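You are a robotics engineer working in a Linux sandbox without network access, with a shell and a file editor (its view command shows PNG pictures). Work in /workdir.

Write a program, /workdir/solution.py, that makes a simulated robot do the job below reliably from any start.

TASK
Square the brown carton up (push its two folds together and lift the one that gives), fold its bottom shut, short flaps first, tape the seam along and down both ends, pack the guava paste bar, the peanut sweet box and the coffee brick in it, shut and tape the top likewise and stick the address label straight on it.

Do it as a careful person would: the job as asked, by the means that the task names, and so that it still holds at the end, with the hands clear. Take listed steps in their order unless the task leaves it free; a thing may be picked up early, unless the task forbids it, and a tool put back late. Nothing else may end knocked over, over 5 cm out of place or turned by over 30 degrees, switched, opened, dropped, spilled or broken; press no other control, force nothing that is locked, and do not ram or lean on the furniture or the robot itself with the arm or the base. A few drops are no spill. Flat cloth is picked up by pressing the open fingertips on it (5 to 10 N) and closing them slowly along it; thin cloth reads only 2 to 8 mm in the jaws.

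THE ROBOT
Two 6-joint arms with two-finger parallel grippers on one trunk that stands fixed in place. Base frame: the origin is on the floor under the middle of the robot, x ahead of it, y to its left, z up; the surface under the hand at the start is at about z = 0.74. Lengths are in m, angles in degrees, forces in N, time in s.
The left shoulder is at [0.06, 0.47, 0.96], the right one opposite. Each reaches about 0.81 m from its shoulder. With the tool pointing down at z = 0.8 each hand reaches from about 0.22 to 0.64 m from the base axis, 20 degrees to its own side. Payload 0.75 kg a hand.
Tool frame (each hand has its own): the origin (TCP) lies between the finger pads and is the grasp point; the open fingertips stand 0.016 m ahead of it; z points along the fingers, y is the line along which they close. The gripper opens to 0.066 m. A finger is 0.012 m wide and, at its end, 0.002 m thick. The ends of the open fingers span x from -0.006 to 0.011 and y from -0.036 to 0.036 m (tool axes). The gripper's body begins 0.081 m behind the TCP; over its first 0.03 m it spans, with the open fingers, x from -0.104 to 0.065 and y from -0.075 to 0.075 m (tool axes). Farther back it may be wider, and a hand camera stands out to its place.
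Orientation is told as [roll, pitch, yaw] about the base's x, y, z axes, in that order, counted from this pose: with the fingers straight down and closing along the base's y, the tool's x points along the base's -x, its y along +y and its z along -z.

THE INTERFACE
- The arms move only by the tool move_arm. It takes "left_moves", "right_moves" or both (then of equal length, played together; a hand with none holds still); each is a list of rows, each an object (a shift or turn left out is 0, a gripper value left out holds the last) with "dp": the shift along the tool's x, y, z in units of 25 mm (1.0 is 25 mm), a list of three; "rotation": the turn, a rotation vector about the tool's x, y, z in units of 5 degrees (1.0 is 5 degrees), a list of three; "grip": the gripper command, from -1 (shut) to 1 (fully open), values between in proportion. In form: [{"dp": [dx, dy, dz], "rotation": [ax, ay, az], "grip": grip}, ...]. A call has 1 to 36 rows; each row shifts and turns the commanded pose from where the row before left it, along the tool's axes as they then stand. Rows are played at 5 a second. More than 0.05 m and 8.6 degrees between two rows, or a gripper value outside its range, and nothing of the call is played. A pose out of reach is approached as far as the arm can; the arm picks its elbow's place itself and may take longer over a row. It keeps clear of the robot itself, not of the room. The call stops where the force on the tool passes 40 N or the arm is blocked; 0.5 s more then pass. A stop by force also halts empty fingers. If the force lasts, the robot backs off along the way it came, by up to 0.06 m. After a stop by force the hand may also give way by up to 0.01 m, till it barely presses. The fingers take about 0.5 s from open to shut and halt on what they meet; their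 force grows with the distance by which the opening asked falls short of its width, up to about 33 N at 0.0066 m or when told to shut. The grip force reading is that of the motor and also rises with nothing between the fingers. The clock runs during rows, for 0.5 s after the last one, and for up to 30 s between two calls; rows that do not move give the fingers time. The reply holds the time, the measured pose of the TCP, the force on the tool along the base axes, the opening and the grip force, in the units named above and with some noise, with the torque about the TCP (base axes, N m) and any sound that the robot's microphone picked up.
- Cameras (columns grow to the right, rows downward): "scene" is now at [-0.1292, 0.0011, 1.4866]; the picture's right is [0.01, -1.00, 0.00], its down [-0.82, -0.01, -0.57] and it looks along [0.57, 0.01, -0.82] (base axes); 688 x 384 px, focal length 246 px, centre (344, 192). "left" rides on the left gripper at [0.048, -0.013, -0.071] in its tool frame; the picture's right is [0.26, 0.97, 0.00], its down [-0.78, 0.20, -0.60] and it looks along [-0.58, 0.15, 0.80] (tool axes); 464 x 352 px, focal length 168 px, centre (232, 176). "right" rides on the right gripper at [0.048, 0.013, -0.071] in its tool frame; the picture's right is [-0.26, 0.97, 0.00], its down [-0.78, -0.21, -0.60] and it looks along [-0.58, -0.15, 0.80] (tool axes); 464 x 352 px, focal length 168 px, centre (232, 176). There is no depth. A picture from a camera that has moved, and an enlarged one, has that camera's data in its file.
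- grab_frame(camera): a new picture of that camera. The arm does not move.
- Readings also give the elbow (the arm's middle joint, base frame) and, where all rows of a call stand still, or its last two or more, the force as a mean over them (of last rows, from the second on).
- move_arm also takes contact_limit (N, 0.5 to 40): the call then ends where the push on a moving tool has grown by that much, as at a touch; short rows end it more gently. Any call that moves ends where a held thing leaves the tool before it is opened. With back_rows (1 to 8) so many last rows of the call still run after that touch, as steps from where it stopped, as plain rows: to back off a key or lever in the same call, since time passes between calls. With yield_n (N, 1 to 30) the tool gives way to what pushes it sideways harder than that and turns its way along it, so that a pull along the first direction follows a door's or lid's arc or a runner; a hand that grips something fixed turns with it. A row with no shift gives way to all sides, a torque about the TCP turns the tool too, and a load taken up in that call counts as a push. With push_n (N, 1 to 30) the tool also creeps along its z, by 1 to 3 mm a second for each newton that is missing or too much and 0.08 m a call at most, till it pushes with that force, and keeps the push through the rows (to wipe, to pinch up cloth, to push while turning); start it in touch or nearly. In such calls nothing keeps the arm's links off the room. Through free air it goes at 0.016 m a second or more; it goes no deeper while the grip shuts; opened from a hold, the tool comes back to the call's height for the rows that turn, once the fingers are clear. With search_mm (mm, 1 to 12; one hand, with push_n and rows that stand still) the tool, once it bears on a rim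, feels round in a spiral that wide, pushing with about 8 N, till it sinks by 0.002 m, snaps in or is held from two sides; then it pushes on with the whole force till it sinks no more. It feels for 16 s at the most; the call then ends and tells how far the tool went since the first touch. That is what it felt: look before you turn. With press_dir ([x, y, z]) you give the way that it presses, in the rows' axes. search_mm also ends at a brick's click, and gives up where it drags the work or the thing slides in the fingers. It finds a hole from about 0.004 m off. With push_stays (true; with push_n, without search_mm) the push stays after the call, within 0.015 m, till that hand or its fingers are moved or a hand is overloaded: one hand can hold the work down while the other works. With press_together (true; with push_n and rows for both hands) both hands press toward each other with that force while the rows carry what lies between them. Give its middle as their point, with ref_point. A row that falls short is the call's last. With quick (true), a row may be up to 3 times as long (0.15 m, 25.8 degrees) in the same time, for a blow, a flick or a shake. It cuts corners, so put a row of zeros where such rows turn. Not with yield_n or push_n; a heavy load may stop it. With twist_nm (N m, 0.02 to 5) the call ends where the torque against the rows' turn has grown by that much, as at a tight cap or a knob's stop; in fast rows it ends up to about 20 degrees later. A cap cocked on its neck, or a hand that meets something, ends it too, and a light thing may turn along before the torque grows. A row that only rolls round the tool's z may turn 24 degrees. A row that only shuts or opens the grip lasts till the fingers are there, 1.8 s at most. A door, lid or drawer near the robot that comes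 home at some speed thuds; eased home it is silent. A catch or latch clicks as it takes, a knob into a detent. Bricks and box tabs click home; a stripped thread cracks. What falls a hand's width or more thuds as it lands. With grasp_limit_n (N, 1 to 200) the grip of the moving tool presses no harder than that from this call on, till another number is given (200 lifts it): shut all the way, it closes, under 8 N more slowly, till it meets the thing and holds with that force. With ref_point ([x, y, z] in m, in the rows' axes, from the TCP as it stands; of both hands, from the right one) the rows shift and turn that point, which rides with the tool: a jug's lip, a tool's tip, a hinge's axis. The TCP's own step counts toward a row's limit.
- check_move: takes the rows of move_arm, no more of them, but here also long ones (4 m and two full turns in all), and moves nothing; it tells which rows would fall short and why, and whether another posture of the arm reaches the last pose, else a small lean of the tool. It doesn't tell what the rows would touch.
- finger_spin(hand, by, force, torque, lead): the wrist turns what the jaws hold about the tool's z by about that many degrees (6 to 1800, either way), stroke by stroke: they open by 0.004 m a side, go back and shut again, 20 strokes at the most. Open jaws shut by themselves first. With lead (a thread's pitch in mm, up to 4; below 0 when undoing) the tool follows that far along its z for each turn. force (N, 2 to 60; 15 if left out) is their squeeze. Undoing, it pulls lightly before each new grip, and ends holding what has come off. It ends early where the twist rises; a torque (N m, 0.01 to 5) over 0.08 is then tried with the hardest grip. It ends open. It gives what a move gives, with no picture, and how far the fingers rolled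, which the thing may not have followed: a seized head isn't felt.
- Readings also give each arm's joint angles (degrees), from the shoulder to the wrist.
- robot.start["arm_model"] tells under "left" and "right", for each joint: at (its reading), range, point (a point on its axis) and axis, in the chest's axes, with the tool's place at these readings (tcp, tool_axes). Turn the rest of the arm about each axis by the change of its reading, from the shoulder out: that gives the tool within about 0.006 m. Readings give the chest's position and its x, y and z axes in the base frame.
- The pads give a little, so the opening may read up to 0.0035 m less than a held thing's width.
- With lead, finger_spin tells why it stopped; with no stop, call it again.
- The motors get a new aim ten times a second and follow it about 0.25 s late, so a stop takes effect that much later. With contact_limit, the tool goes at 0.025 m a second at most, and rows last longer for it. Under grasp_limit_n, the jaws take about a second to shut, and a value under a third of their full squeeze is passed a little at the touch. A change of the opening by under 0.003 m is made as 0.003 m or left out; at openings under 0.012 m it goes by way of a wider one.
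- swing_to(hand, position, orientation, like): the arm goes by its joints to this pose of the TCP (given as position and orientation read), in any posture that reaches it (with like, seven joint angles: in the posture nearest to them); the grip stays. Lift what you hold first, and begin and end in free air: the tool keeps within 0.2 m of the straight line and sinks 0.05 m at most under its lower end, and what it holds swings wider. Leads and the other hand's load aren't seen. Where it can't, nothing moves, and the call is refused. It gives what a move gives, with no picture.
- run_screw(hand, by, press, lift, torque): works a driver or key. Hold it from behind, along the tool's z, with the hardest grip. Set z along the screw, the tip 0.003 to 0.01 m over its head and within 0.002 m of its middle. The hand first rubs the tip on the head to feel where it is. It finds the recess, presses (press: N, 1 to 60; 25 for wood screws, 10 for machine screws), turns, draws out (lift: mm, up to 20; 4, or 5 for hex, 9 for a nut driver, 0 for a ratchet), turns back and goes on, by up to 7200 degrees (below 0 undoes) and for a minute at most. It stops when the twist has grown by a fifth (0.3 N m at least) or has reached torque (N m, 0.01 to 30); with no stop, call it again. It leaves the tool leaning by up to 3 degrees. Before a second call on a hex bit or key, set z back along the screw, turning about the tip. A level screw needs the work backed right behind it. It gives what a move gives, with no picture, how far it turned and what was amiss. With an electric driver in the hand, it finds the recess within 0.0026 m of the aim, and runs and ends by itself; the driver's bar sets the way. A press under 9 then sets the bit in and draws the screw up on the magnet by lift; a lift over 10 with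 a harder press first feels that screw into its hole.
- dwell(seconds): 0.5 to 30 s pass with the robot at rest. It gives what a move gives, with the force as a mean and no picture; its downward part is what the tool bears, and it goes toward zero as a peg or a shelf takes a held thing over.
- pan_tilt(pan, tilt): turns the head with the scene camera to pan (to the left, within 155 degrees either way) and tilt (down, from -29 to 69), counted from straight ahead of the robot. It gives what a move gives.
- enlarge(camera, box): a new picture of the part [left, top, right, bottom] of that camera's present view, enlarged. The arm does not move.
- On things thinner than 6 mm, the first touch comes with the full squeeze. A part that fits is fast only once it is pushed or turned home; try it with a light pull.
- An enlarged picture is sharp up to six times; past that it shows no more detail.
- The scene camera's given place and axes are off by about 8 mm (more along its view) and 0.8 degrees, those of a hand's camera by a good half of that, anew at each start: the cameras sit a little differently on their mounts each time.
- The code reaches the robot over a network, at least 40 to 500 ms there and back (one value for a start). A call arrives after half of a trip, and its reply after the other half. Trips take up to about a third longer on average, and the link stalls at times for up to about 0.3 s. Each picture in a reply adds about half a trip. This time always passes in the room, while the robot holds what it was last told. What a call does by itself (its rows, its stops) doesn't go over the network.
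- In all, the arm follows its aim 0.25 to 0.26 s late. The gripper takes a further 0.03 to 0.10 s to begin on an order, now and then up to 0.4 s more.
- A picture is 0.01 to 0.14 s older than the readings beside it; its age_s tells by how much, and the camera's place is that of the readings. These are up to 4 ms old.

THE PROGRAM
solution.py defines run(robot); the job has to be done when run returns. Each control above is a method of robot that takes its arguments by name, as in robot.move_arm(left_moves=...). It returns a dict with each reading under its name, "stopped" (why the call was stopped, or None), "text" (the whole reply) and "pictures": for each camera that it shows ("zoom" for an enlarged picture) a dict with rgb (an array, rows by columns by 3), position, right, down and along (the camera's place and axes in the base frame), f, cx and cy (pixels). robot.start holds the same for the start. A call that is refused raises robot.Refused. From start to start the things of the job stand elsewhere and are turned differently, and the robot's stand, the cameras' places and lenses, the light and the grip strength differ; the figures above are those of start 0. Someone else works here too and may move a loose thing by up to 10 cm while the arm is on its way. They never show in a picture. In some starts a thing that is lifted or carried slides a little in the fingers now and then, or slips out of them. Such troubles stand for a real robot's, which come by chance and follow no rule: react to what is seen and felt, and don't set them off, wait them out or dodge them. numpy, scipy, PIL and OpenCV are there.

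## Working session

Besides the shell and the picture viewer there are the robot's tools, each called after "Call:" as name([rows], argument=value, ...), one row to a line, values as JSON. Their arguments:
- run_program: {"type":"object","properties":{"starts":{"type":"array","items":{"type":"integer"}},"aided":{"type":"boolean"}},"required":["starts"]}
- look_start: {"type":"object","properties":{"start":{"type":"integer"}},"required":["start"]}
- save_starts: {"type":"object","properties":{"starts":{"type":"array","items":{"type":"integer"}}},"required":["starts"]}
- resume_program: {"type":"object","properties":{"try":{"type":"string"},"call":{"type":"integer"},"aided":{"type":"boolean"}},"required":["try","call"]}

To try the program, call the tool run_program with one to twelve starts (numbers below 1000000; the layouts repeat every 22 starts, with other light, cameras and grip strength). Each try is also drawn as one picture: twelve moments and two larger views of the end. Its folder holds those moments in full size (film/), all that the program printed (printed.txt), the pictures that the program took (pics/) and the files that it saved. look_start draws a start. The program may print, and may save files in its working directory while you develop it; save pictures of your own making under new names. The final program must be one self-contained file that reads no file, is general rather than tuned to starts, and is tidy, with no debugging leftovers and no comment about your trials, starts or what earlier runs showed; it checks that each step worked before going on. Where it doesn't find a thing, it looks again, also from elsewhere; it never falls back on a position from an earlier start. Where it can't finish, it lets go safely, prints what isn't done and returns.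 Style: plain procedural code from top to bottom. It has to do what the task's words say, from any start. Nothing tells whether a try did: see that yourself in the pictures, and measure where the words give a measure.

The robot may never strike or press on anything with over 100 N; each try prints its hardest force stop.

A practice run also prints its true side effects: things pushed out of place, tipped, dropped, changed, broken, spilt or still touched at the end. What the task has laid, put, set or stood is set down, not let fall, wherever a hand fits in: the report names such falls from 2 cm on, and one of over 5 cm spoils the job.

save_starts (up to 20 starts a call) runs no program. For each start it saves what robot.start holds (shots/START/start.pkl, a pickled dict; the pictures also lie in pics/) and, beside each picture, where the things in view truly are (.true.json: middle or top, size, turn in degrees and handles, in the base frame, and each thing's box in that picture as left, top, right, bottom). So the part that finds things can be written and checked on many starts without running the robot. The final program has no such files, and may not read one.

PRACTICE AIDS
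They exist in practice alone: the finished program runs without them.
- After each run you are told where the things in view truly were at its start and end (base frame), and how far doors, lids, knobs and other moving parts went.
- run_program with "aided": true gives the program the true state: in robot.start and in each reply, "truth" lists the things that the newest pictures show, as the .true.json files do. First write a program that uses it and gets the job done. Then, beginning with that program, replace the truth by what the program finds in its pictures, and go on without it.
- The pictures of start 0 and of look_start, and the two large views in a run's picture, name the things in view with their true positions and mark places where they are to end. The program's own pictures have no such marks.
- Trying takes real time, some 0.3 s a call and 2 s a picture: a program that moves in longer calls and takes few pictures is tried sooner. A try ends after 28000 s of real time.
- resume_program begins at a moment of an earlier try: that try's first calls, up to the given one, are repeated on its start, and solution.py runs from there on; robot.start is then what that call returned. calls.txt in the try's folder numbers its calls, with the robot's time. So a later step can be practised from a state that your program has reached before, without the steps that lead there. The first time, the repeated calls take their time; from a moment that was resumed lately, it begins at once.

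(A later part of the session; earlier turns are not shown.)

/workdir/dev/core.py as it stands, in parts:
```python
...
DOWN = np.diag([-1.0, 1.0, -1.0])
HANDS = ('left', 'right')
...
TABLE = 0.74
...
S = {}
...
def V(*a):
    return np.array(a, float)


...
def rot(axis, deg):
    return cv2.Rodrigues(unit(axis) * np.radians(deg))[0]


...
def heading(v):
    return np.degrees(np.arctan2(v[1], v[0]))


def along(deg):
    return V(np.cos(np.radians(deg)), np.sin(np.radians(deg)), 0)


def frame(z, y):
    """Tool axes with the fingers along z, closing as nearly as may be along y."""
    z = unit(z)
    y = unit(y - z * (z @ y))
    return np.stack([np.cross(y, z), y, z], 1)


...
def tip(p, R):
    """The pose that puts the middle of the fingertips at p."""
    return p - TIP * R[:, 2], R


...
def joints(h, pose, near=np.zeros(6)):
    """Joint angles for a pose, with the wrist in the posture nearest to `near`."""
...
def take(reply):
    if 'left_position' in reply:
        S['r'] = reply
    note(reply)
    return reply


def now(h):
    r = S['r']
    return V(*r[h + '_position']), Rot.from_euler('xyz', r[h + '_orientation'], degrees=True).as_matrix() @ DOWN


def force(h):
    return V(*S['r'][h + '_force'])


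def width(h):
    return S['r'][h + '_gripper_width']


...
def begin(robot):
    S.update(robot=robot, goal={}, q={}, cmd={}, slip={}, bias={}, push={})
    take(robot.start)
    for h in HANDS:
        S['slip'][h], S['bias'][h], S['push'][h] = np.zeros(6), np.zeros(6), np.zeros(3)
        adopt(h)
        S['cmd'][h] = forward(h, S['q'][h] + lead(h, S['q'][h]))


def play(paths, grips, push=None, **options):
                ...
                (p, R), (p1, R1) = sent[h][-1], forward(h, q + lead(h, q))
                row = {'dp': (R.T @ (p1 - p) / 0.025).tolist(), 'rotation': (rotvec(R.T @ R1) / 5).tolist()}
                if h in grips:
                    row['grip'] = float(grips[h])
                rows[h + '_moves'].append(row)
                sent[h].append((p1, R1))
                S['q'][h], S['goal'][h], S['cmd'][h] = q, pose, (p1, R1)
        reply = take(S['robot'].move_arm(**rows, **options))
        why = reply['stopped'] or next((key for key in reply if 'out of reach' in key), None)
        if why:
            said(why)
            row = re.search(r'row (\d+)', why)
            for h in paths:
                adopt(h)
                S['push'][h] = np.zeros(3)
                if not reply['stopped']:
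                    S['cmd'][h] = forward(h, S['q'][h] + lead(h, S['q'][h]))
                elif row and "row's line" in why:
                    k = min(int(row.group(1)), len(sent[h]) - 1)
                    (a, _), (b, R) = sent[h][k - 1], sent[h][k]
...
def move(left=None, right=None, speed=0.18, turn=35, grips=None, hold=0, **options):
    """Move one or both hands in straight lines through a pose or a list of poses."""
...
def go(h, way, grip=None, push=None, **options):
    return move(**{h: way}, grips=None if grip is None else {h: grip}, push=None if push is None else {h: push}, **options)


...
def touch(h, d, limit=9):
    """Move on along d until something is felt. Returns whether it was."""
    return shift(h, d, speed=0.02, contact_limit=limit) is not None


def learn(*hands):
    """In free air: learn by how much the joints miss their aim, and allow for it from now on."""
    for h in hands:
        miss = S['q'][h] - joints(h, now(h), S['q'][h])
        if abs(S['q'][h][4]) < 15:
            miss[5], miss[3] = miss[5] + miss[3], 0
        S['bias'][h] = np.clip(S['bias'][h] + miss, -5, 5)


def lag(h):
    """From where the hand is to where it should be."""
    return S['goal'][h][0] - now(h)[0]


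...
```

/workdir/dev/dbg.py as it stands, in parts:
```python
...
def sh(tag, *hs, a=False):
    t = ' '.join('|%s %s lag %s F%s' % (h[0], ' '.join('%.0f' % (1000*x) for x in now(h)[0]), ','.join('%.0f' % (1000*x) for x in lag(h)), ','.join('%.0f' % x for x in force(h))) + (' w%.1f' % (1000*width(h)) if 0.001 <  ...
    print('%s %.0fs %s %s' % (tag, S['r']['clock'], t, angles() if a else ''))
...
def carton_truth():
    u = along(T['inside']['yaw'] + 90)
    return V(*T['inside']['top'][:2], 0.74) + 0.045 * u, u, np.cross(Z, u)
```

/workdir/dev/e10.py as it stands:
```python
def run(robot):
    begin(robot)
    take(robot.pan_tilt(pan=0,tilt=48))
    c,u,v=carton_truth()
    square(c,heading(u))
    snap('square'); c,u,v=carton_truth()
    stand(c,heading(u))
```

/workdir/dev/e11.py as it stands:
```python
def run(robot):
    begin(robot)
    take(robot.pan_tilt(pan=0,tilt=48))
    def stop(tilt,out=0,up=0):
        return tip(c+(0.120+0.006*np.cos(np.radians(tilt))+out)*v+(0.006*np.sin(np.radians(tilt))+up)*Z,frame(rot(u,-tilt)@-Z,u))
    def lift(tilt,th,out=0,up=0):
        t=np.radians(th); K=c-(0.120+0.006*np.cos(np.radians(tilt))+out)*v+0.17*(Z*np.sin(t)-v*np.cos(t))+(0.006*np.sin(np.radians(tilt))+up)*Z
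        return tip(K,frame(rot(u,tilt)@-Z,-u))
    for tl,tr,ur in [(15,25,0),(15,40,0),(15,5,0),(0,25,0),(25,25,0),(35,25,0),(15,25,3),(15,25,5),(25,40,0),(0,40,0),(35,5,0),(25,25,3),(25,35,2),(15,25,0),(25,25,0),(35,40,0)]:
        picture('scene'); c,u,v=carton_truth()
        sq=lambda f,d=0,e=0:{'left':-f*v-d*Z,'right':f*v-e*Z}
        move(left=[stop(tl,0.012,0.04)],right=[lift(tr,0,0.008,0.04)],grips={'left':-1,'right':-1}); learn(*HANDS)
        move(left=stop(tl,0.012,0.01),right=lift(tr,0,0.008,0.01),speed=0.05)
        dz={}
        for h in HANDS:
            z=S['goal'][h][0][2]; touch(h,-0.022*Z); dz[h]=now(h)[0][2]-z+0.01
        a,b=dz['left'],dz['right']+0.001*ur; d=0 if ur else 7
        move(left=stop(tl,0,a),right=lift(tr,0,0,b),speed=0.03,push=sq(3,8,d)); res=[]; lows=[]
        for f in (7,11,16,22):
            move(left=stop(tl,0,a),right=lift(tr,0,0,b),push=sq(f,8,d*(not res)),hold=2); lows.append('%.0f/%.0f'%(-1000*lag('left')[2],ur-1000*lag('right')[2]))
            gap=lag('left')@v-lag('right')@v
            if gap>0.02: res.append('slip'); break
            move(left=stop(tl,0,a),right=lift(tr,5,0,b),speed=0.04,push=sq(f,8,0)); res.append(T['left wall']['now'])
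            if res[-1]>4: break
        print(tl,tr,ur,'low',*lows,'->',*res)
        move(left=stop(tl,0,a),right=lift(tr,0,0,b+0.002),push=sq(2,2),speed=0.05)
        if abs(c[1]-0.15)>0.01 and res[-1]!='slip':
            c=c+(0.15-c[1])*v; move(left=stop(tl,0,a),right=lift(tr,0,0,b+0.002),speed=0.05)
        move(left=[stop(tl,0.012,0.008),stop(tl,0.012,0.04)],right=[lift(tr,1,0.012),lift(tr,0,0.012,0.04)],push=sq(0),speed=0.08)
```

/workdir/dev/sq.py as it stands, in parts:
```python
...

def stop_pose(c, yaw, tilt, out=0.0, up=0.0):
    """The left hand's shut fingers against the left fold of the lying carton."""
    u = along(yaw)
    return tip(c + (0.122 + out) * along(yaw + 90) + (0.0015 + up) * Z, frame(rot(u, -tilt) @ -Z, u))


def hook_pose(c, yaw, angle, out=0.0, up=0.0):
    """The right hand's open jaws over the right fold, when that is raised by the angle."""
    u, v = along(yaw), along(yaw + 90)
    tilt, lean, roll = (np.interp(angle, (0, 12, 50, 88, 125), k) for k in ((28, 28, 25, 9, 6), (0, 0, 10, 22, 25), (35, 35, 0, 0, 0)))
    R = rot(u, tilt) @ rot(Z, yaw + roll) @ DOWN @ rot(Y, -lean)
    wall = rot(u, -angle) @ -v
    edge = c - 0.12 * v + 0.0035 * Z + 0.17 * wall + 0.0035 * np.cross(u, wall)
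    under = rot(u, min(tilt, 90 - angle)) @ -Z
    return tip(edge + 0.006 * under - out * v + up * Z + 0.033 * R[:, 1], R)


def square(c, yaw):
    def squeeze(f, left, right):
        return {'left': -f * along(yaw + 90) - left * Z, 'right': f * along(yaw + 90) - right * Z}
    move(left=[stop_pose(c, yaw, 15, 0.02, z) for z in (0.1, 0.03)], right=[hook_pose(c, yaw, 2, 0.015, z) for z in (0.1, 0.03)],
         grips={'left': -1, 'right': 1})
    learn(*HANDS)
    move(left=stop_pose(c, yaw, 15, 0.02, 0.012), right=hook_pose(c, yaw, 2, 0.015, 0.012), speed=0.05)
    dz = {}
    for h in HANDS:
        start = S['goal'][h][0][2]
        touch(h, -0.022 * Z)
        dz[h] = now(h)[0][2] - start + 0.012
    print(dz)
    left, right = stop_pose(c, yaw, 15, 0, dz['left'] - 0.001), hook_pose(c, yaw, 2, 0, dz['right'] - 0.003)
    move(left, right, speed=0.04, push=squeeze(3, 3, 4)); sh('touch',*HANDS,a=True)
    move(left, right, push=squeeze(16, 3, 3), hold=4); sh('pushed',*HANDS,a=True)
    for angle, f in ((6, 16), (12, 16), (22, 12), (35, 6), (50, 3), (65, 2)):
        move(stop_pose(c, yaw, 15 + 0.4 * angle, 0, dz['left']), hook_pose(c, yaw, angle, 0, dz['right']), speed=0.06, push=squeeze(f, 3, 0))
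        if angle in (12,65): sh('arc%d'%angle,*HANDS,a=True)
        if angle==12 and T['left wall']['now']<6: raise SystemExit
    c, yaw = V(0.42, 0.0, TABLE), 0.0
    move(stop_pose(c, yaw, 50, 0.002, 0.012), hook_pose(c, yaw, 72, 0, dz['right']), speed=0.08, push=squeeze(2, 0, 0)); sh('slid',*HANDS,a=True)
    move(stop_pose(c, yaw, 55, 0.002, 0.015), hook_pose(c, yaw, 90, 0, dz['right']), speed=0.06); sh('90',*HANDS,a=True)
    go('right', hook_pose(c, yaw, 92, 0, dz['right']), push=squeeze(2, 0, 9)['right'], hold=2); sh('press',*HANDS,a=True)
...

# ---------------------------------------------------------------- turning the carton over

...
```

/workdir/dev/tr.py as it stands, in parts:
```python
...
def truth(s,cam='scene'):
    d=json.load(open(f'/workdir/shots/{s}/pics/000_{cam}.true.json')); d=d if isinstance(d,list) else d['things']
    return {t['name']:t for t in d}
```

View /tmp/m.png

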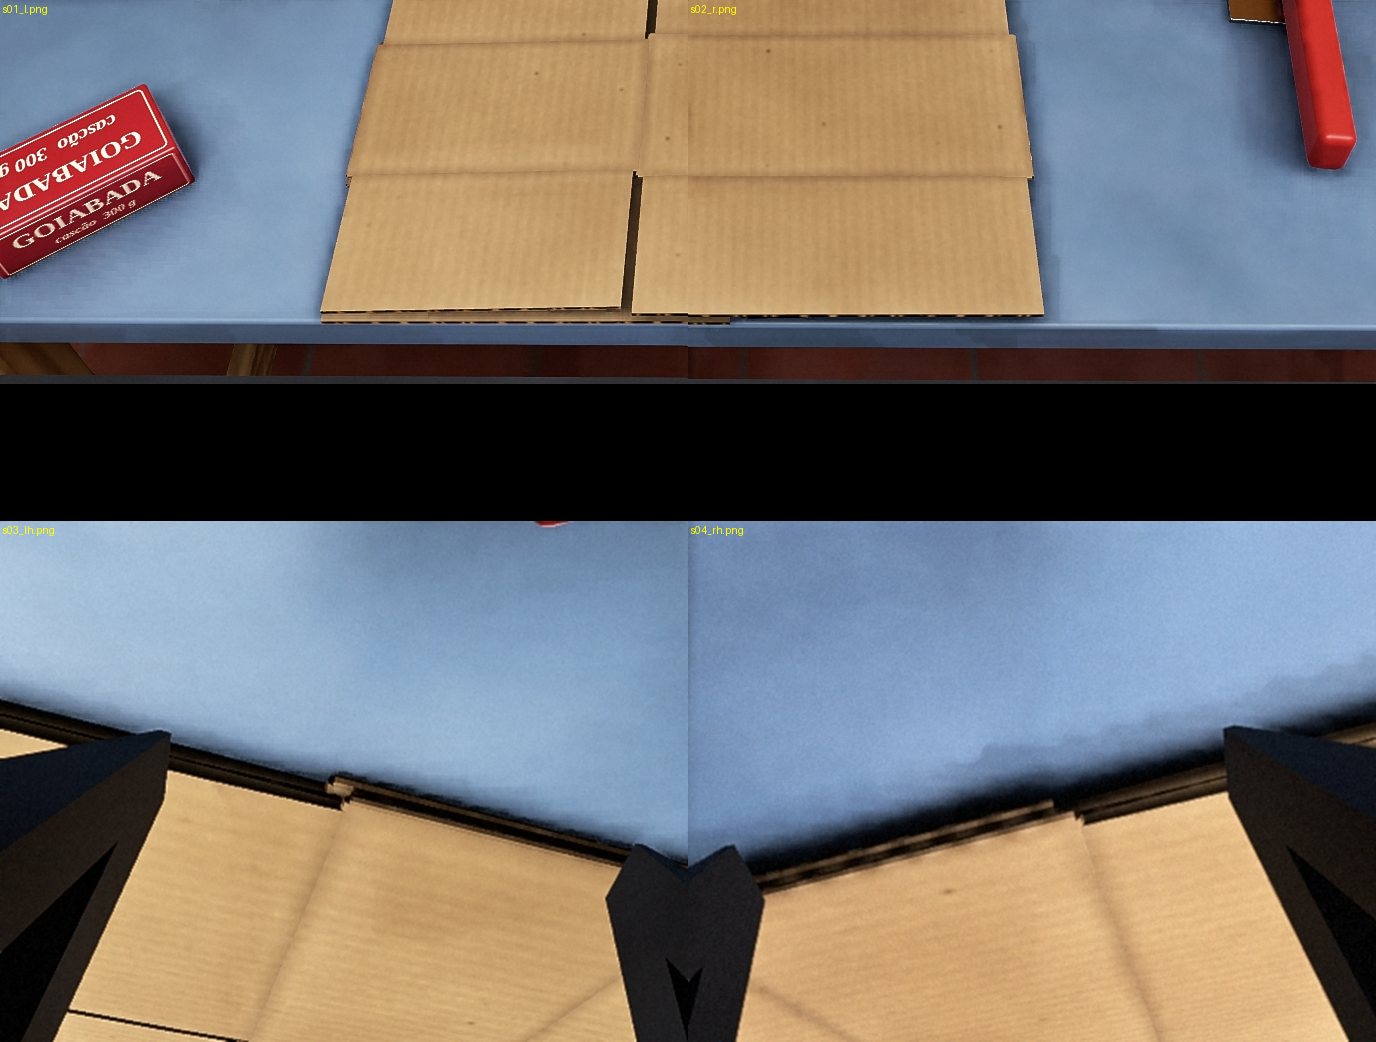

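```bash
cd /workdir/dev; python3 - <<'E'
s=open('e11.py').read()
s=s.replace("for tl,tr,ur in [(15,25,0),(15,40,0),(15,5,0),(0,25,0),(25,25,0),(35,25,0),(15,25,3),(15,25,5),(25,40,0),(0,40,0),(35,5,0),(25,25,3),(25,35,2),(15,25,0),(25,25,0),(35,40,0)]:","for tl,tr,ur in [(17,0,0),(21,0,0),(25,0,0),(29,0,0),(17,6,0),(21,6,0),(25,6,0),(17,-6,0),(21,-6,0),(21,30,0),(17,30,0),(25,30,0)]:")
s=s.replace("t=np.radians(th); K=c-(0.120+0.006*np.cos(np.radians(tilt))+out)*v","t=np.radians(th)\n        if tilt==30: return tip(c-(0.128+out)*v+0.17*(Z*np.sin(t)-v*np.cos(t))+(0.0047+up)*Z,rot(u,30)@rot(Z,heading(u))@DOWN)\n        K=c-(0.120+0.006*np.cos(np.radians(tilt))+out)*v")
s=s.replace("grips={'left':-1,'right':-1}","grips={'left':-1,'right':-0.55 if tr==30 else -1}")
s=s.replace("(7,11,16,22)","(8,11,15,20,25)").replace("d*(not res)","d").replace("if gap>0.02:","if gap>0.032:")
s=s.replace("print(tl,tr,ur,'low',*lows,'->',*res)","print(tl,tr,lows[0],lows[-1],'F',f,res[-1],'w%.0f'%(1000*width('right')))")
s=s.replace("sq(3,8,d)","sq(3,7,d)").replace("sq(f,8,","sq(f,7,")
open('e11.py','w').write(s)
E
cat core.py dbg.py e11.py > ../solution.py
```

```text
(no output)
```

Call:
run_program(starts=[5,12], aided=true)

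```text
start 5: the program crashed; ended at 32 s after 26 calls; force stops 4, the hardest at 46 N; side effects: yd carton back is still touched; picture: runs/027_start5/film.png
truly, at the start (base frame, m): brown carton middle [0.386, 0.149, 0.742], turned -90.0 degrees; guava paste bar middle [0.328, 0.419, 0.759], turned 126.0 degrees; brown carton inside top [0.342, 0.149, 0.828], turned -90.0 degrees; peanut sweet box middle [0.555, 0.333, 0.759], turned -58.0 degrees; coffee brick middle [0.679, 0.294, 0.761], turned -110.0 degrees; address label middle [0.41, -0.486, 0.815], turned -89.0 degrees; brown carton left wall middle [0.386, 0.184, 0.749], turned to 2.0 degrees (shut 90.0, open 0.0); brown carton left top flap middle [0.476, 0.185, 0.749], turned to 0.0 degrees (shut 90.0, open 0.0); brown carton left bottom flap middle [0.296, 0.184, 0.749], turned to 0.0 degrees (shut 90.0, open 0.0); brown carton back bottom flap middle [0.293, -0.021, 0.752], turned to 0.0 degrees (shut 90.0, open 0.0); brown carton front top flap middle [0.48, 0.149, 0.742], turned to 0.0 degrees (shut 90.0, open 0.0); brown carton back wall middle [0.387, -0.021, 0.752], turned to 178.0 degrees (shut 90.0, open 0.0); brown carton front bottom flap middle [0.293, 0.148, 0.742], turned to 0.0 degrees (shut 90.0, open 0.0); brown carton back top flap middle [0.481, -0.02, 0.752], turned to 0.0 degrees (shut 90.0, open 0.0)
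truly, at the end (base frame, m): brown carton middle [0.369, 0.135, 0.745], turned -82.0 degrees; guava paste bar middle [0.328, 0.419, 0.759], turned 126.0 degrees; brown carton inside top [0.325, 0.126, 0.832], turned -82.0 degrees; peanut sweet box middle [0.555, 0.333, 0.759], turned -58.0 degrees; coffee brick middle [0.679, 0.294, 0.761], turned -110.0 degrees; address label middle [0.41, -0.486, 0.815], turned -89.0 degrees; brown carton right wall middle [0.397, -0.069, 0.742], turned to 2.0 degrees (shut 90.0, open 0.0); brown carton left wall middle [0.364, 0.169, 0.753], turned to 2.0 degrees (shut 90.0, open 0.0); brown carton back wall middle [0.392, -0.034, 0.75], turned to 178.0 degrees (shut 90.0, open 0.0); brown carton left top flap middle [0.454, 0.181, 0.753], turned to 0.0 degrees (shut 90.0, open 0.0); brown carton right top flap middle [0.486, -0.056, 0.742], turned to 0.0 degrees (shut 90.0, open 0.0); brown carton right bottom flap middle [0.308, -0.08, 0.742], turned to 0.0 degrees (shut 90.0, open 0.0); brown carton left bottom flap middle [0.275, 0.157, 0.753], turned to 0.0 degrees (shut 90.0, open 0.0); brown carton back top flap middle [0.485, -0.021, 0.75], turned to 0.1 degrees (shut 90.0, open 0.0); brown carton back bottom flap middle [0.299, -0.046, 0.75], turned to 0.1 degrees (shut 90.0, open 0.0); brown carton front top flap middle [0.462, 0.147, 0.745], turned to 0.0 degrees (shut 90.0, open 0.0)
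truly, parts that move: brown carton left wall turns from 90 (shut) to 0 (open) degrees: 2 at the start, 2 to 2 on the way, 2 at the end; brown carton left top flap turns from 90 (shut) to 0 (open) degrees: 0 at the start, 0 to 0 on the way, 0 at the end; brown carton left bottom flap turns from 90 (shut) to 0 (open) degrees: 0 at the start, 0 to 0 on the way, 0 at the end; brown carton back bottom flap turns from 90 (shut) to 0 (open) degrees: 0 at the start, 0 to 0.1 on the way, 0.1 at the end; brown carton front top flap turns from 90 (shut) to 0 (open) degrees: 0 at the start, 0 to 0 on the way, 0 at the end; brown carton back wall turns from 90 (shut) to 0 (open) degrees: 178 at the start, 178 to 178 on the way, 178 at the end; brown carton front bottom flap turns from 90 (shut) to 0 (open) degrees: 0 at the start, 0 to 0 on the way, 0 at the end; brown carton back top flap turns from 90 (shut) to 0 (open) degrees: 0 at the start, 0 to 0.1 on the way, 0.1 at the end
17 0 4/6 6/12 F 20 slip w0
  stop: row 3 (left hand): passed its limit at 46 N 
  stop: row 3 (left hand): passed its limit at 41 N 
  stop: row 3 (left hand): passed its limit at 46 N 
too many stops

start 12: the program crashed; ended at 175 s after 139 calls; force stops 2, the hardest at 44 N; side effects: yd carton right is still touched; yd carton back is still touched; picture: runs/027_start12/film.png
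truly, at the start (base frame, m): guava paste bar middle [0.324, 0.396, 0.759], turned -70.0 degrees; brown carton inside top [0.422, 0.143, 0.828], turned -115.0 degrees; peanut sweet box middle [0.518, 0.358, 0.759], turned -118.0 degrees; coffee brick middle [0.649, 0.38, 0.761], turned 68.0 degrees; address label middle [0.481, -0.452, 0.815], turned -85.0 degrees; brown carton left bottom flap middle [0.395, 0.194, 0.749], turned to 0.0 degrees (shut 90.0, open 0.0); brown carton back bottom flap middle [0.305, 0.01, 0.752], turned to 0.0 degrees (shut 90.0, open 0.0); brown carton front bottom flap middle [0.377, 0.164, 0.742], turned to 0.0 degrees (shut 90.0, open 0.0); brown carton left wall middle [0.477, 0.156, 0.749], turned to 2.0 degrees (shut 90.0, open 0.0); brown carton back wall middle [0.39, -0.03, 0.752], turned to 178.0 degrees (shut 90.0, open 0.0); brown carton left top flap middle [0.558, 0.118, 0.749], turned to 0.0 degrees (shut 90.0, open 0.0); brown carton back top flap middle [0.476, -0.07, 0.752], turned to 0.0 degrees (shut 90.0, open 0.0); brown carton front top flap middle [0.547, 0.084, 0.742], turned to 0.0 degrees (shut 90.0, open 0.0); leaflet middle [0.72, 0.053, 0.873], turned -96.0 degrees
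truly, at the end (base frame, m): guava paste bar middle [0.324, 0.396, 0.759], turned -70.0 degrees; brown carton inside top [0.443, 0.173, 0.83], turned -117.0 degrees; peanut sweet box middle [0.551, 0.446, 0.759], turned -118.0 degrees; coffee brick middle [0.649, 0.38, 0.761], turned 68.0 degrees; address label middle [0.481, -0.452, 0.815], turned -85.0 degrees; brown carton right wall middle [0.391, -0.029, 0.744], turned to 2.0 degrees (shut 90.0, open 0.0); brown carton left wall middle [0.499, 0.185, 0.751], turned to 2.0 degrees (shut 90.0, open 0.0); brown carton back wall middle [0.407, 0.002, 0.751], turned to 178.0 degrees (shut 90.0, open 0.0); brown carton right bottom flap middle [0.311, 0.012, 0.744], turned to 0.2 degrees (shut 90.0, open 0.0); brown carton right top flap middle [0.471, -0.07, 0.744], turned to 0.0 degrees (shut 90.0, open 0.0); brown carton left bottom flap middle [0.419, 0.226, 0.751], turned to 0.1 degrees (shut 90.0, open 0.0); brown carton left top flap middle [0.579, 0.145, 0.751], turned to -0.1 degrees (shut 90.0, open 0.0); brown carton back bottom flap middle [0.323, 0.045, 0.751], turned to 0.1 degrees (shut 90.0, open 0.0); brown carton back top flap middle [0.49, -0.04, 0.751], turned to 0.2 degrees (shut 90.0, open 0.0); brown carton front bottom flap middle [0.4, 0.196, 0.744], turned to 0.3 degrees (shut 90.0, open 0.0); brown carton front top flap middle [0.567, 0.112, 0.743], turned to 0.0 degrees (shut 90.0, open 0.0)
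truly, parts that move: brown carton left bottom flap turns from 90 (shut) to 0 (open) degrees: 0 at the start, 0 to 0.1 on the way, 0.1 at the end; brown carton back bottom flap turns from 90 (shut) to 0 (open) degrees: 0 at the start, 0 to 0.1 on the way, 0.1 at the end; brown carton front bottom flap turns from 90 (shut) to 0 (open) degrees: 0 at the start, 0 to 0.4 on the way, 0.3 at the end; brown carton left wall turns from 90 (shut) to 0 (open) degrees: 2 at the start, 2 to 6.1 on the way, 2 at the end; brown carton back wall turns from 90 (shut) to 0 (open) degrees: 178 at the start, 173.9 to 178 on the way, 178 at the end; brown carton left top flap turns from 90 (shut) to 0 (open) degrees: 0 at the start, -0.1 to 0 on the way, -0.1 at the end; brown carton back top flap turns from 90 (shut) to 0 (open) degrees: 0 at the start, 0 to 0.2 on the way, 0.2 at the end; brown carton front top flap turns from 90 (shut) to 0 (open) degrees: 0 at the start, -0.3 to 0.5 on the way, 0 at the end
  stop: row 3 (left hand): the arm was blocked (hand on something outside)
17 0 4/5 -0/0 F 20 6.1 w0
  stop: row 3 (right hand): passed its limit at 44 N 
  stop: row 3 (right hand): passed its limit at 40 N 
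21 0 0/-0 1/-0 F 15 4.7 w0
25 0 0/-0 2/-0 F 11 6.0 w0
29 0 -0/-0 1/0 F 11 5.4 w0
17 6 0/0 1/0 F 11 4.4 w0
21 6 0/0 2/0 F 15 5.2 w0
25 6 -0/-0 1/-0 F 11 5.6 w0
17 -6 0/0 1/1 F 15 5.0 w0
21 -6 -0/0 1/-0 F 15 5.2 w0
too many stops
```

```bash
cd /workdir/dev
cat > e12.py <<'E'
def run(robot):
    begin(robot)
    take(robot.pan_tilt(pan=0,tilt=48))
    c,u,v=carton_truth(); h='left'
    def stop(tilt,out=0,up=0):
        return tip(c+(0.125+out)*v+(0.002+up)*Z,frame(rot(u,-tilt)@-Z,u))
    def lg(t):
        qc=joints(h,S['cmd'][h],S['q'][h]); qm=joints(h,now(h),S['q'][h])
        print('%-6s z goal %.1f cmd %.1f now %.1f Fz %.0f'%(t,*[1000*(x[2]-0.756) for x in (S['goal'][h][0],S['cmd'][h][0],now(h)[0])],force(h)[2]),'c-m',(qc-qm)[[1,2,4]].round(2),'g-m',(S['q'][h]-qm)[[1,2,4]].round(2),'slip',S['slip'][h][[1,2,4]].round(1),'b',S['bias'][h][[1,2,4]].round(1))
    for k in range(2):
        go(h,stop(25,0.02,0.04),grip=-1); lg('above'); take(robot.dwell(seconds=1)); lg('dwell'); learn(h)
        go(h,stop(25,0.02,0.015),speed=0.05); lg('down')
        z=S['goal'][h][0][2]; touch(h,-0.025*Z); a=now(h)[0][2]-z+0.015; lg('touch')
        go(h,stop(25,0.005,a),speed=0.03,push=-7*Z); lg('in')
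        go(h,stop(25,0.02,a),speed=0.03,push=-7*Z); lg('out')
        go(h,stop(25,0.02,0.02),speed=0.05,push=0*Z); lg('up')
E
cat core.py dbg.py e12.py > ../solution.py
```

```text
(no output)
```

Call:
run_program(starts=[5], aided=true)

```text
start 5: the program ran to its end; ended at 22 s after 15 calls; force stops 2, the hardest at 46 N; side effects: none; picture: runs/028_start5/film.png
truly, at the start (base frame, m): brown carton middle [0.386, 0.149, 0.742], turned -90.0 degrees; guava paste bar middle [0.328, 0.419, 0.759], turned 126.0 degrees; brown carton inside top [0.342, 0.149, 0.828], turned -90.0 degrees; peanut sweet box middle [0.555, 0.333, 0.759], turned -58.0 degrees; coffee brick middle [0.679, 0.294, 0.761], turned -110.0 degrees; address label middle [0.41, -0.486, 0.815], turned -89.0 degrees; brown carton left wall middle [0.386, 0.184, 0.749], turned to 2.0 degrees (shut 90.0, open 0.0); brown carton left top flap middle [0.476, 0.185, 0.749], turned to 0.0 degrees (shut 90.0, open 0.0); brown carton left bottom flap middle [0.296, 0.184, 0.749], turned to 0.0 degrees (shut 90.0, open 0.0); brown carton back bottom flap middle [0.293, -0.021, 0.752], turned to 0.0 degrees (shut 90.0, open 0.0); brown carton front top flap middle [0.48, 0.149, 0.742], turned to 0.0 degrees (shut 90.0, open 0.0); brown carton back wall middle [0.387, -0.021, 0.752], turned to 178.0 degrees (shut 90.0, open 0.0); brown carton front bottom flap middle [0.293, 0.148, 0.742], turned to 0.0 degrees (shut 90.0, open 0.0); brown carton back top flap middle [0.481, -0.02, 0.752], turned to 0.0 degrees (shut 90.0, open 0.0)
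truly, at the end (base frame, m): brown carton middle [0.386, 0.149, 0.742], turned -90.0 degrees; guava paste bar middle [0.328, 0.419, 0.759], turned 126.0 degrees; brown carton inside top [0.342, 0.149, 0.828], turned -90.0 degrees; peanut sweet box middle [0.555, 0.333, 0.759], turned -58.0 degrees; coffee brick middle [0.679, 0.294, 0.761], turned -110.0 degrees; address label middle [0.41, -0.486, 0.815], turned -89.0 degrees; brown carton left wall middle [0.386, 0.184, 0.749], turned to 2.0 degrees (shut 90.0, open 0.0); brown carton left top flap middle [0.476, 0.185, 0.749], turned to 0.0 degrees (shut 90.0, open 0.0); brown carton left bottom flap middle [0.296, 0.184, 0.749], turned to 0.0 degrees (shut 90.0, open 0.0); brown carton front top flap middle [0.48, 0.149, 0.742], turned to 0.0 degrees (shut 90.0, open 0.0); brown carton front bottom flap middle [0.293, 0.148, 0.742], turned to 0.0 degrees (shut 90.0, open 0.0); brown carton back wall middle [0.387, -0.021, 0.752], turned to 178.0 degrees (shut 90.0, open 0.0); brown carton back top flap middle [0.481, -0.02, 0.752], turned to 0.0 degrees (shut 90.0, open 0.0); brown carton back bottom flap middle [0.293, -0.021, 0.752], turned to 0.0 degrees (shut 90.0, open 0.0)
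truly, parts that move: brown carton left wall turns from 90 (shut) to 0 (open) degrees: 2 at the start, 2 to 2 on the way, 2 at the end; brown carton left top flap turns from 90 (shut) to 0 (open) degrees: 0 at the start, 0 to 0 on the way, 0 at the end; brown carton left bottom flap turns from 90 (shut) to 0 (open) degrees: 0 at the start, 0 to 0 on the way, 0 at the end; brown carton back bottom flap turns from 90 (shut) to 0 (open) degrees: 0 at the start, 0 to 0 on the way, 0 at the end; brown carton front top flap turns from 90 (shut) to 0 (open) degrees: 0 at the start, 0 to 0 on the way, 0 at the end; brown carton back wall turns from 90 (shut) to 0 (open) degrees: 178 at the start, 178 to 178 on the way, 178 at the end; brown carton front bottom flap turns from 90 (shut) to 0 (open) degrees: 0 at the start, 0 to 0 on the way, 0 at the end; brown carton back top flap turns from 90 (shut) to 0 (open) degrees: 0 at the start, 0 to 0 on the way, 0 at the end
above  z goal 40.0 cmd 43.4 now 39.5 Fz 3 c-m [-0.09 -0.88  0.16] g-m [ 0.11 -0.29  0.57] slip [ 1.  -0.4 -1. ] b [0. 0. 0.]
dwell  z goal 40.0 cmd 43.4 now 39.2 Fz 2 c-m [-0.19 -0.8   0.08] g-m [ 0.01 -0.2   0.49] slip [ 1.  -0.4 -1. ] b [0. 0. 0.]
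down   z goal 15.0 cmd 18.4 now 14.8 Fz 3 c-m [-0.14 -0.68 -0.13] g-m [ 0.08 -0.09 -0.22] slip [ 1.  0. -1.] b [ 0.  -0.2  0.5]
touch  z goal -0.2 cmd -0.1 now -0.2 Fz 5 c-m [ 0.36 -0.81 -0.69] g-m [0. 0. 0.] slip [ 1. -1. -1.] b [ 0.  -0.2  0.5]
in     z goal -0.2 cmd 2.7 now 1.3 Fz 2 c-m [ 0.11 -0.63 -0.93] g-m [ 0.15  0.4  -0.86] slip [ 1. -1. -1.] b [ 0.  -0.2  0.5]
out    z goal -0.2 cmd 10.1 now 4.0 Fz -5 c-m [-0.88  0.07 -0.36] g-m [ 0.81  0.06 -0.82] slip [-1.  1.  1.] b [ 0.  -0.2  0.5]
up     z goal 20.0 cmd 31.9 now 25.2 Fz -5 c-m [-0.98  0.01 -0.55] g-m [ 0.83  0.09 -1.17] slip [-1.  1.  1.] b [ 0.  -0.2  0.5]
above  z goal 40.0 cmd 52.3 now 47.0 Fz -5 c-m [-0.51 -0.48 -0.6 ] g-m [ 1.23 -0.14 -1.22] slip [-1.   0.5  1. ] b [ 0.  -0.2  0.5]
dwell  z goal 40.0 cmd 52.3 now 47.5 Fz -6 c-m [-0.41 -0.51 -0.59] g-m [ 1.33 -0.17 -1.21] slip [-1.   0.5  1. ] b [ 0.  -0.2  0.5]
down   z goal 15.0 cmd 9.1 now 9.8 Fz 2 c-m [ 0.57 -0.95 -0.28] g-m [-0.55 -0.64  0.85] slip [ 1.   0.9 -1. ] b [ 1.3 -0.4 -0.7]
touch  z goal -0.2 cmd 2.4 now -0.2 Fz 4 c-m [-0.2  -0.36 -0.99] g-m [0. 0. 0.] slip [ 1.  -0.8 -1. ] b [ 1.3 -0.4 -0.7]
  stop: row 3 (left hand): passed its limit at 46 N 
in     z goal -0.5 cmd -0.5 now -0.5 Fz 21 c-m [0. 0. 0.] g-m [0. 0. 0.] slip [ 1. -1. -1.] b [ 1.3 -0.4 -0.7]
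  stop: row 1 (left hand): passed its limit at 40 N 
out    z goal -0.4 cmd -0.4 now -0.4 Fz 5 c-m [0. 0. 0.] g-m [0. 0. 0.] slip [ 1. -1. -1.] b [ 1.3 -0.4 -0.7]
up     z goal 20.0 cmd 27.7 now 18.7 Fz -5 c-m [-1.26 -0.15  0.47] g-m [-0.79  1.15  1.06] slip [-1. -1.  1.] b [ 1.3 -0.4 -0.7]
```

```bash
cd /workdir/dev
cat tr.py; cat > k2.py <<'E'
import numpy as np
from tr import *
def al(d): return np.array([np.cos(np.radians(d)),np.sin(np.radians(d))])
for s in range(20):
    T={}
    for cam in ('left','right','scene'):
        try: T.update(truth(s,cam))
        except Exception as e: pass
    ins=[t for k,t in T.items() if 'inside' in k][0]
    yaw=ins['yaw']+90; u=al(yaw); v=al(yaw+90); c=np.array(ins['top'][:2])+0.045*u
    pts=[]
    for k,t in T.items():
        if k.split()[0] in('guava','peanut','coffee'):
            a,b=al(t['yaw']),al(t['yaw']+90)
            pts+=[np.array(t['centre'][:2])+a*i*t['size'][0]+b*j*t['size'][1] for i in np.linspace(-.5,.5,21) for j in np.linspace(-.5,.5,11)]
    P=np.array(pts)-c; pu,pv=P@u,P@v-0.12
    L=[min([1]+list(pv[abs(pu-o)<0.025])) for o in(-.035,0,.035)]
    R=None
    g=[t for k,t in T.items() if 'gun' in k]
    if g:
        g=g[0]; a,b=al(g['yaw']),al(g['yaw']+90); m=np.array(g['centre'][:2])+0.0345*a+0.0085*b-c
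        R=(round(1000*(m@u)),round(1000*(-(m@v)-0.29-0.054)))
    print(s,c.round(3),yaw,'left',[round(1000*x) for x in L],'all',round(1000*min([1]+list(pv[abs(pu)<0.14]))),'roll u,gap',R)
E
python3 k2.py
```

```text
import json,numpy as np
def truth(s,cam='scene'):
    d=json.load(open(f'/workdir/shots/{s}/pics/000_{cam}.true.json')); d=d if isinstance(d,list) else d['things']
    return {t['name']:t for t in d}
0 [0.45 0.11] 0.0 left [76, 59, 42] all 42 roll u,gap (33, 32)
1 [0.5  0.06] 0.0 left [1000, 1000, 1000] all 30 roll u,gap None
2 [0.358 0.129] 7.0 left [129, 101, 98] all 16 roll u,gap (64, 47)
3 [0.436 0.109] -6.0 left [152, 219, 111] all 108 roll u,gap (195, 40)
4 [0.434 0.142] -4.0 left [40, 35, 41] all 35 roll u,gap (78, 60)
5 [0.387 0.149] 0.0 left [89, 109, 1000] all 60 roll u,gap None
6 [0.462 0.108] 8.0 left [120, 119, 93] all 63 roll u,gap (7, 33)
7 [0.451 0.095] 7.0 left [174, 174, 175] all 98 roll u,gap (38, 9)
8 [0.476 0.156] -4.0 left [78, 126, 42] all 35 roll u,gap (90, 58)
9 [0.488 0.082] 1.0 left [86, 111, 1000] all 86 roll u,gap (46, 0)
10 [0.367 0.119] 26.0 left [1000, 110, 112] all 16 roll u,gap (-121, 21)
11 [0.438 0.095] -9.0 left [45, 49, 58] all 29 roll u,gap (80, 14)
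12 [0.463 0.124] -25.0 left [52, 52, 124] all 52 roll u,gap None
13 [0.45 0.11] 0.0 left [80, 89, 109] all 80 roll u,gap (33, 32)
14 [0.471 0.082] -7.0 left [165, 164, 164] all 70 roll u,gap (198, -17)
15 [0.45 0.11] 0.0 left [43, 41, 41] all 41 roll u,gap (33, 32)
16 [0.44  0.136] 14.0 left [123, 119, 49] all 37 roll u,gap (18, 51)
17 [0.443 0.033] 13.0 left [147, 134, 134] all 134 roll u,gap (51, 2)
18 [0.424 0.057] -2.0 left [81, 85, 87] all 80 roll u,gap (107, 4)
19 [0.484 0.077] 0.0 left [74, 137, 132] all 74 roll u,gap (62, 35)
```

```bash
cd /workdir/dev; python3 - <<'E'
s=open('core.py').read()
s=s.replace("S.update(robot=robot, goal={}, q={}, cmd={}, slip={}, bias={}, push={})","S.update(robot=robot, goal={}, q={}, cmd={}, slip={}, bias={}, push={}, drifted=set(HANDS))")
s=s.replace("""        why = reply['stopped'] or next((key for key in reply if 'out of reach' in key), None)
""","""        why = reply['stopped'] or next((key for key in reply if 'out of reach' in key), None)
        if why or 'push_n' in options:
            S['drifted'] |= set(paths)
""")
s=s.replace("""    for h in hands:
        miss = S['q'][h] - joints(h, now(h), S['q'][h])
""","""    for h in hands:
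        p, R = now(h)
        if h in S['drifted']:
            S['drifted'].discard(h)
            S['cmd'][h], p = (S['cmd'][h][0] - lag(h), S['cmd'][h][1]), S['goal'][h][0]
        miss = S['q'][h] - joints(h, (p, R), S['q'][h])
""")
open('core.py','w').write(s)
s=open('sq.py').read()
a=s.index('def stop_pose'); b=s.index('# ---------------------------------------------------------------- turning')
s=s[:a]+'''def stop_pose(c, yaw, tilt, out=0.0, up=0.0):
    """The left hand's shut fingers against the left fold of the lying carton."""
    u = along(yaw)
    return tip(c + (0.124 + out) * along(yaw + 90) + (0.002 + up) * Z, frame(rot(u, -tilt) @ -Z, u))


def hook_pose(c, yaw, angle, out=0.0, up=0.0):
    """The right hand's open jaws at the right fold, when that is raised by the angle."""
    u, v = along(yaw), along(yaw + 90)
    roll, tilt, lean, under = (np.interp(angle, (0, 14, 50, 88, 125), k) for k in (
        (-75, -75, 0, 0, 0), (20, 20, 25, 9, 6), (-5, -5, 10, 22, 25), (0.012, 0.012, 0.012, 0.008, 0.008)))
    R = rot(Z, yaw + roll) @ rot(X, tilt) @ DOWN @ rot(Y, -lean)
    wall = rot(u, -angle) @ -v
    fold = c - 0.12 * v + 0.0035 * Z + 0.17 * wall
    return tip(fold + (0.0035 - under + up) * Z - (out + np.interp(angle, (14, 50), (0.005, 0.001))) * v + 0.034 * R[:, 1], R)


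def square(c, yaw):
    def squeeze(f, left, right):
        return {'left': -f * along(yaw + 90) - left * Z, 'right': f * along(yaw + 90) - right * Z}
    move(left=[stop_pose(c, yaw, 15, 0.014, z) for z in (0.1, 0.04)], right=[hook_pose(c, yaw, 2, 0.012, z) for z in (0.1, 0.04)],
         grips={'left': -1, 'right': 1})
    move(stop_pose(c, yaw, 15, 0.014, 0.02), hook_pose(c, yaw, 2, 0.012, 0.02), speed=0.04)
    learn(*HANDS)
    move(stop_pose(c, yaw, 15, 0.014, 0.004), hook_pose(c, yaw, 2, 0.012, 0.004), speed=0.04, push_n=4, hold=5); sh('table',*HANDS,a=True)
    move(stop_pose(c, yaw, 27, 0, 0.004), hook_pose(c, yaw, 2, 0, 0.004), speed=0.02, push_n=4, push=squeeze(4, 0, 0), hold=2); sh('touch',*HANDS,a=True)
    move(stop_pose(c, yaw, 27, 0, 0.004), hook_pose(c, yaw, 2, 0, 0.004), push=squeeze(18, 2, 0), hold=4); sh('pushed',*HANDS,a=True)
    start, goal = (c, yaw), V(0.42, 0.0, TABLE)
    for angle, f, t in ((7, 18, 0), (14, 16, 0), (24, 11, 0), (36, 6, 0.1), (50, 4, 0.3), (62, 3, 0.7), (72, 2, 1)):
        c, yaw = start[0] + t * (goal - start[0]), start[1] * (1 - t)
        move(stop_pose(c, yaw, 27 + 25 * t, 0.002 * t, 0.004 + 0.008 * t), hook_pose(c, yaw, angle, 0, 0.004), speed=0.07, push=squeeze(f, 2 - 2 * t, 0))
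        sh('arc%d'%angle,*HANDS,a=True)
        if angle==14 and T['left wall']['now']<6: raise SystemExit
    move(stop_pose(c, yaw, 55, 0.002, 0.015), hook_pose(c, yaw, 90), speed=0.06); sh('90',*HANDS,a=True)
    go('right', hook_pose(c, yaw, 92), push=squeeze(2, 0, 9)['right'], hold=2); sh('press',*HANDS,a=True)
    go('left', [stop_pose(c, yaw, 50, 0.02, 0.07), stop_pose(c, yaw, 40, 0.15, 0.15)], push=0 * Z); sh('alone','right',a=True)
    if T['left wall']['now']<70: raise SystemExit
    for angle, f in ((100, 8), (110, 4), (118, 3), (125, 3)):
        go('right', hook_pose(c, yaw, angle), push=-f * Z, speed=0.06); sh('over%d'%angle,'right',a=True)
    go('right', [hook_pose(c, yaw, a, 0, z) for a, z in ((115, 0.002), (105, 0.004), (95, 0.006), (85, 0.01))], push=0 * Z, speed=0.06)
    go('right', hook_pose(c, yaw, 85, 0.03, 0.06)); sh('free','right',a=True)
    if not 75<T['left wall']['now']<105: raise SystemExit


'''+s[b:]
open('sq.py','w').write(s)
E
cat core.py dbg.py sq.py e10.py > ../solution.py
```

```text
(no output)
```

Call:
run_program(starts=[5], aided=true)

```text
start 5: the program ran to its end; ended at 25 s after 16 calls; force stops 2, the hardest at 40 N; side effects: yd carton right is still touched; yd carton back is still touched; yd carton left is still touched; picture: runs/029_start5/film.png
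truly, at the start (base frame, m): brown carton middle [0.386, 0.149, 0.742], turned -90.0 degrees; guava paste bar middle [0.328, 0.419, 0.759], turned 126.0 degrees; brown carton inside top [0.342, 0.149, 0.828], turned -90.0 degrees; peanut sweet box middle [0.555, 0.333, 0.759], turned -58.0 degrees; coffee brick middle [0.679, 0.294, 0.761], turned -110.0 degrees; address label middle [0.41, -0.486, 0.815], turned -89.0 degrees; brown carton left wall middle [0.386, 0.184, 0.749], turned to 2.0 degrees (shut 90.0, open 0.0); brown carton left top flap middle [0.476, 0.185, 0.749], turned to 0.0 degrees (shut 90.0, open 0.0); brown carton left bottom flap middle [0.296, 0.184, 0.749], turned to 0.0 degrees (shut 90.0, open 0.0); brown carton back bottom flap middle [0.293, -0.021, 0.752], turned to 0.0 degrees (shut 90.0, open 0.0); brown carton front top flap middle [0.48, 0.149, 0.742], turned to 0.0 degrees (shut 90.0, open 0.0); brown carton back wall middle [0.387, -0.021, 0.752], turned to 178.0 degrees (shut 90.0, open 0.0); brown carton front bottom flap middle [0.293, 0.148, 0.742], turned to 0.0 degrees (shut 90.0, open 0.0); brown carton back top flap middle [0.481, -0.02, 0.752], turned to 0.0 degrees (shut 90.0, open 0.0)
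truly, at the end (base frame, m): brown carton middle [0.431, 0.059, 0.79], turned -94.0 degrees; guava paste bar middle [0.328, 0.419, 0.759], turned 126.0 degrees; brown carton inside top [0.394, 0.093, 0.874], turned -94.0 degrees; peanut sweet box middle [0.555, 0.333, 0.759], turned -58.0 degrees; coffee brick middle [0.679, 0.294, 0.761], turned -110.0 degrees; address label middle [0.41, -0.486, 0.815], turned -89.0 degrees; brown carton back wall middle [0.433, -0.02, 0.943], turned to 138.3 degrees (shut 90.0, open 0.0); brown carton left wall middle [0.44, 0.134, 0.826], turned to 41.7 degrees (shut 90.0, open 0.0); brown carton right bottom flap middle [0.334, -0.086, 0.912], turned to -0.0 degrees (shut 90.0, open 0.0); brown carton back top flap middle [0.526, -0.029, 0.938], turned to 0.0 degrees (shut 90.0, open 0.0); brown carton left top flap middle [0.53, 0.126, 0.822], turned to -1.3 degrees (shut 90.0, open 0.0); brown carton left bottom flap middle [0.351, 0.142, 0.831], turned to 0.0 degrees (shut 90.0, open 0.0); brown carton back bottom flap middle [0.339, -0.011, 0.948], turned to 0.0 degrees (shut 90.0, open 0.0); brown carton front top flap middle [0.525, 0.051, 0.785], turned to 1.0 degrees (shut 90.0, open 0.0); brown carton front bottom flap middle [0.338, 0.068, 0.795], turned to 0.0 degrees (shut 90.0, open 0.0); red tape gun middle [0.495, -0.309, 0.769], turned -5.0 degrees
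truly, parts that move: brown carton left wall turns from 90 (shut) to 0 (open) degrees: 2 at the start, 2 to 47.2 on the way, 41.7 at the end; brown carton left top flap turns from 90 (shut) to 0 (open) degrees: 0 at the start, -1.4 to 0 on the way, -1.3 at the end; brown carton left bottom flap turns from 90 (shut) to 0 (open) degrees: 0 at the start, 0 to 0 on the way, 0 at the end; brown carton back bottom flap turns from 90 (shut) to 0 (open) degrees: 0 at the start, 0 to 0 on the way, 0 at the end; brown carton front top flap turns from 90 (shut) to 0 (open) degrees: 0 at the start, 0 to 1.1 on the way, 1 at the end; brown carton back wall turns from 90 (shut) to 0 (open) degrees: 178 at the start, 132.8 to 178 on the way, 138.3 at the end; brown carton front bottom flap turns from 90 (shut) to 0 (open) degrees: 0 at the start, 0 to 0 on the way, 0 at the end; brown carton back top flap turns from 90 (shut) to 0 (open) degrees: 0 at the start, 0 to 0 on the way, 0 at the end
table 8s |l 384 291 756 lag 3,0,5 F-1,1,8 |r 412 -155 765 lag 1,3,6 F-2,-3,6 lw=2 in[342, 149, 828] -90.0
touch 10s |l 388 280 756 lag -1,-0,4 F-2,6,10 |r 415 -136 765 lag -2,-4,6 F-10,-13,11 lw=2 in[345, 153, 830] -90.0
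pushed 11s |l 388 280 755 lag -2,0,5 F3,17,10 |r 415 -135 765 lag -2,-5,6 F-4,-20,15 lw=2 in[345, 153, 829] -90.0
arc7 12s |l 388 280 755 lag -1,0,4 F1,18,12 |r 414 -135 773 lag -1,-4,13 F6,-12,-7 lw=5 in[345, 153, 830] -90.0
arc14 13s |l 388 280 755 lag -1,0,4 F-1,17,11 |r 413 -134 792 lag 0,-1,15 F1,-15,-7 lw=11 in[344, 153, 830] -91.0
arc24 14s |l 388 280 755 lag -1,0,5 F-2,14,13 |r 412 -116 823 lag -4,1,12 F-0,-13,-4 lw=22 in[345, 152, 830] -90.0
arc36 16s |l 397 267 755 lag -6,-1,5 F-4,10,8 |r 405 -99 857 lag -3,-5,10 F1,-4,-4 lw=37 in[351, 140, 830] -92.0
arc50 17s |l 399 234 755 lag -2,4,6 F-3,5,4 |r 394 -97 887 lag -0,-5,11 F-0,-1,-5 lw=42 in[354, 112, 839] -91.0
arc62 19s |l 417 188 754 lag -7,-7,9 F-5,8,1 |r 410 -127 910 lag -4,-2,6 F2,-3,0 lw=34 in[371, 83, 857] -93.0
arc72 20s |l 438 157 752 lag -18,-19,11 F-6,14,3 |r 427 -144 932 lag -12,-1,-6 F-2,-9,6 lw=35 in[392, 60, 863] -94.0
  stop: row 5 (right hand): passed its limit at 40 N 
90 22s |l 439 162 752 lag 0,0,0 F-2,4,4 |r 447 -105 968 lag 0,0,0 F4,3,2 ftf=1 ltf=-1 lw=44 in[403, 72, 874] -93.0
press 24s |l 439 162 752 lag -0,-1,0 F-0,5,3 |r 442 -98 969 lag -28,14,-41 F-3,-20,20 ftf=1 ltf=-1 lw=47 in[401, 73, 873] -95.0
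  stop: row 4 (left hand): passed its limit at 40 N 
alone 25s |r 435 -90 964 lag -20,7,-36 F0,-3,1 ftf=1 ltf=-1 lw=42 in[394, 93, 874] -94.0
```

```bash
cd /workdir/dev; sed -i 's/((7, 18, 0), (14, 16, 0), (24, 11, 0), (36, 6, 0.1), (50, 4, 0.3), (62, 3, 0.7), (72, 2, 1))/((7, 18, 0), (14, 18, 0), (24, 14, 0), (36, 11, 0.1), (50, 10, 0.3), (62, 9, 0.7), (72, 8, 1))/; s/hook_pose(c, yaw, 90), speed=0.06); sh/hook_pose(c, yaw, 90), speed=0.06, push=squeeze(5, 0, 2)); sh/' sq.py; cat core.py dbg.py sq.py e10.py > ../solution.py
```

```text
(no output)
```

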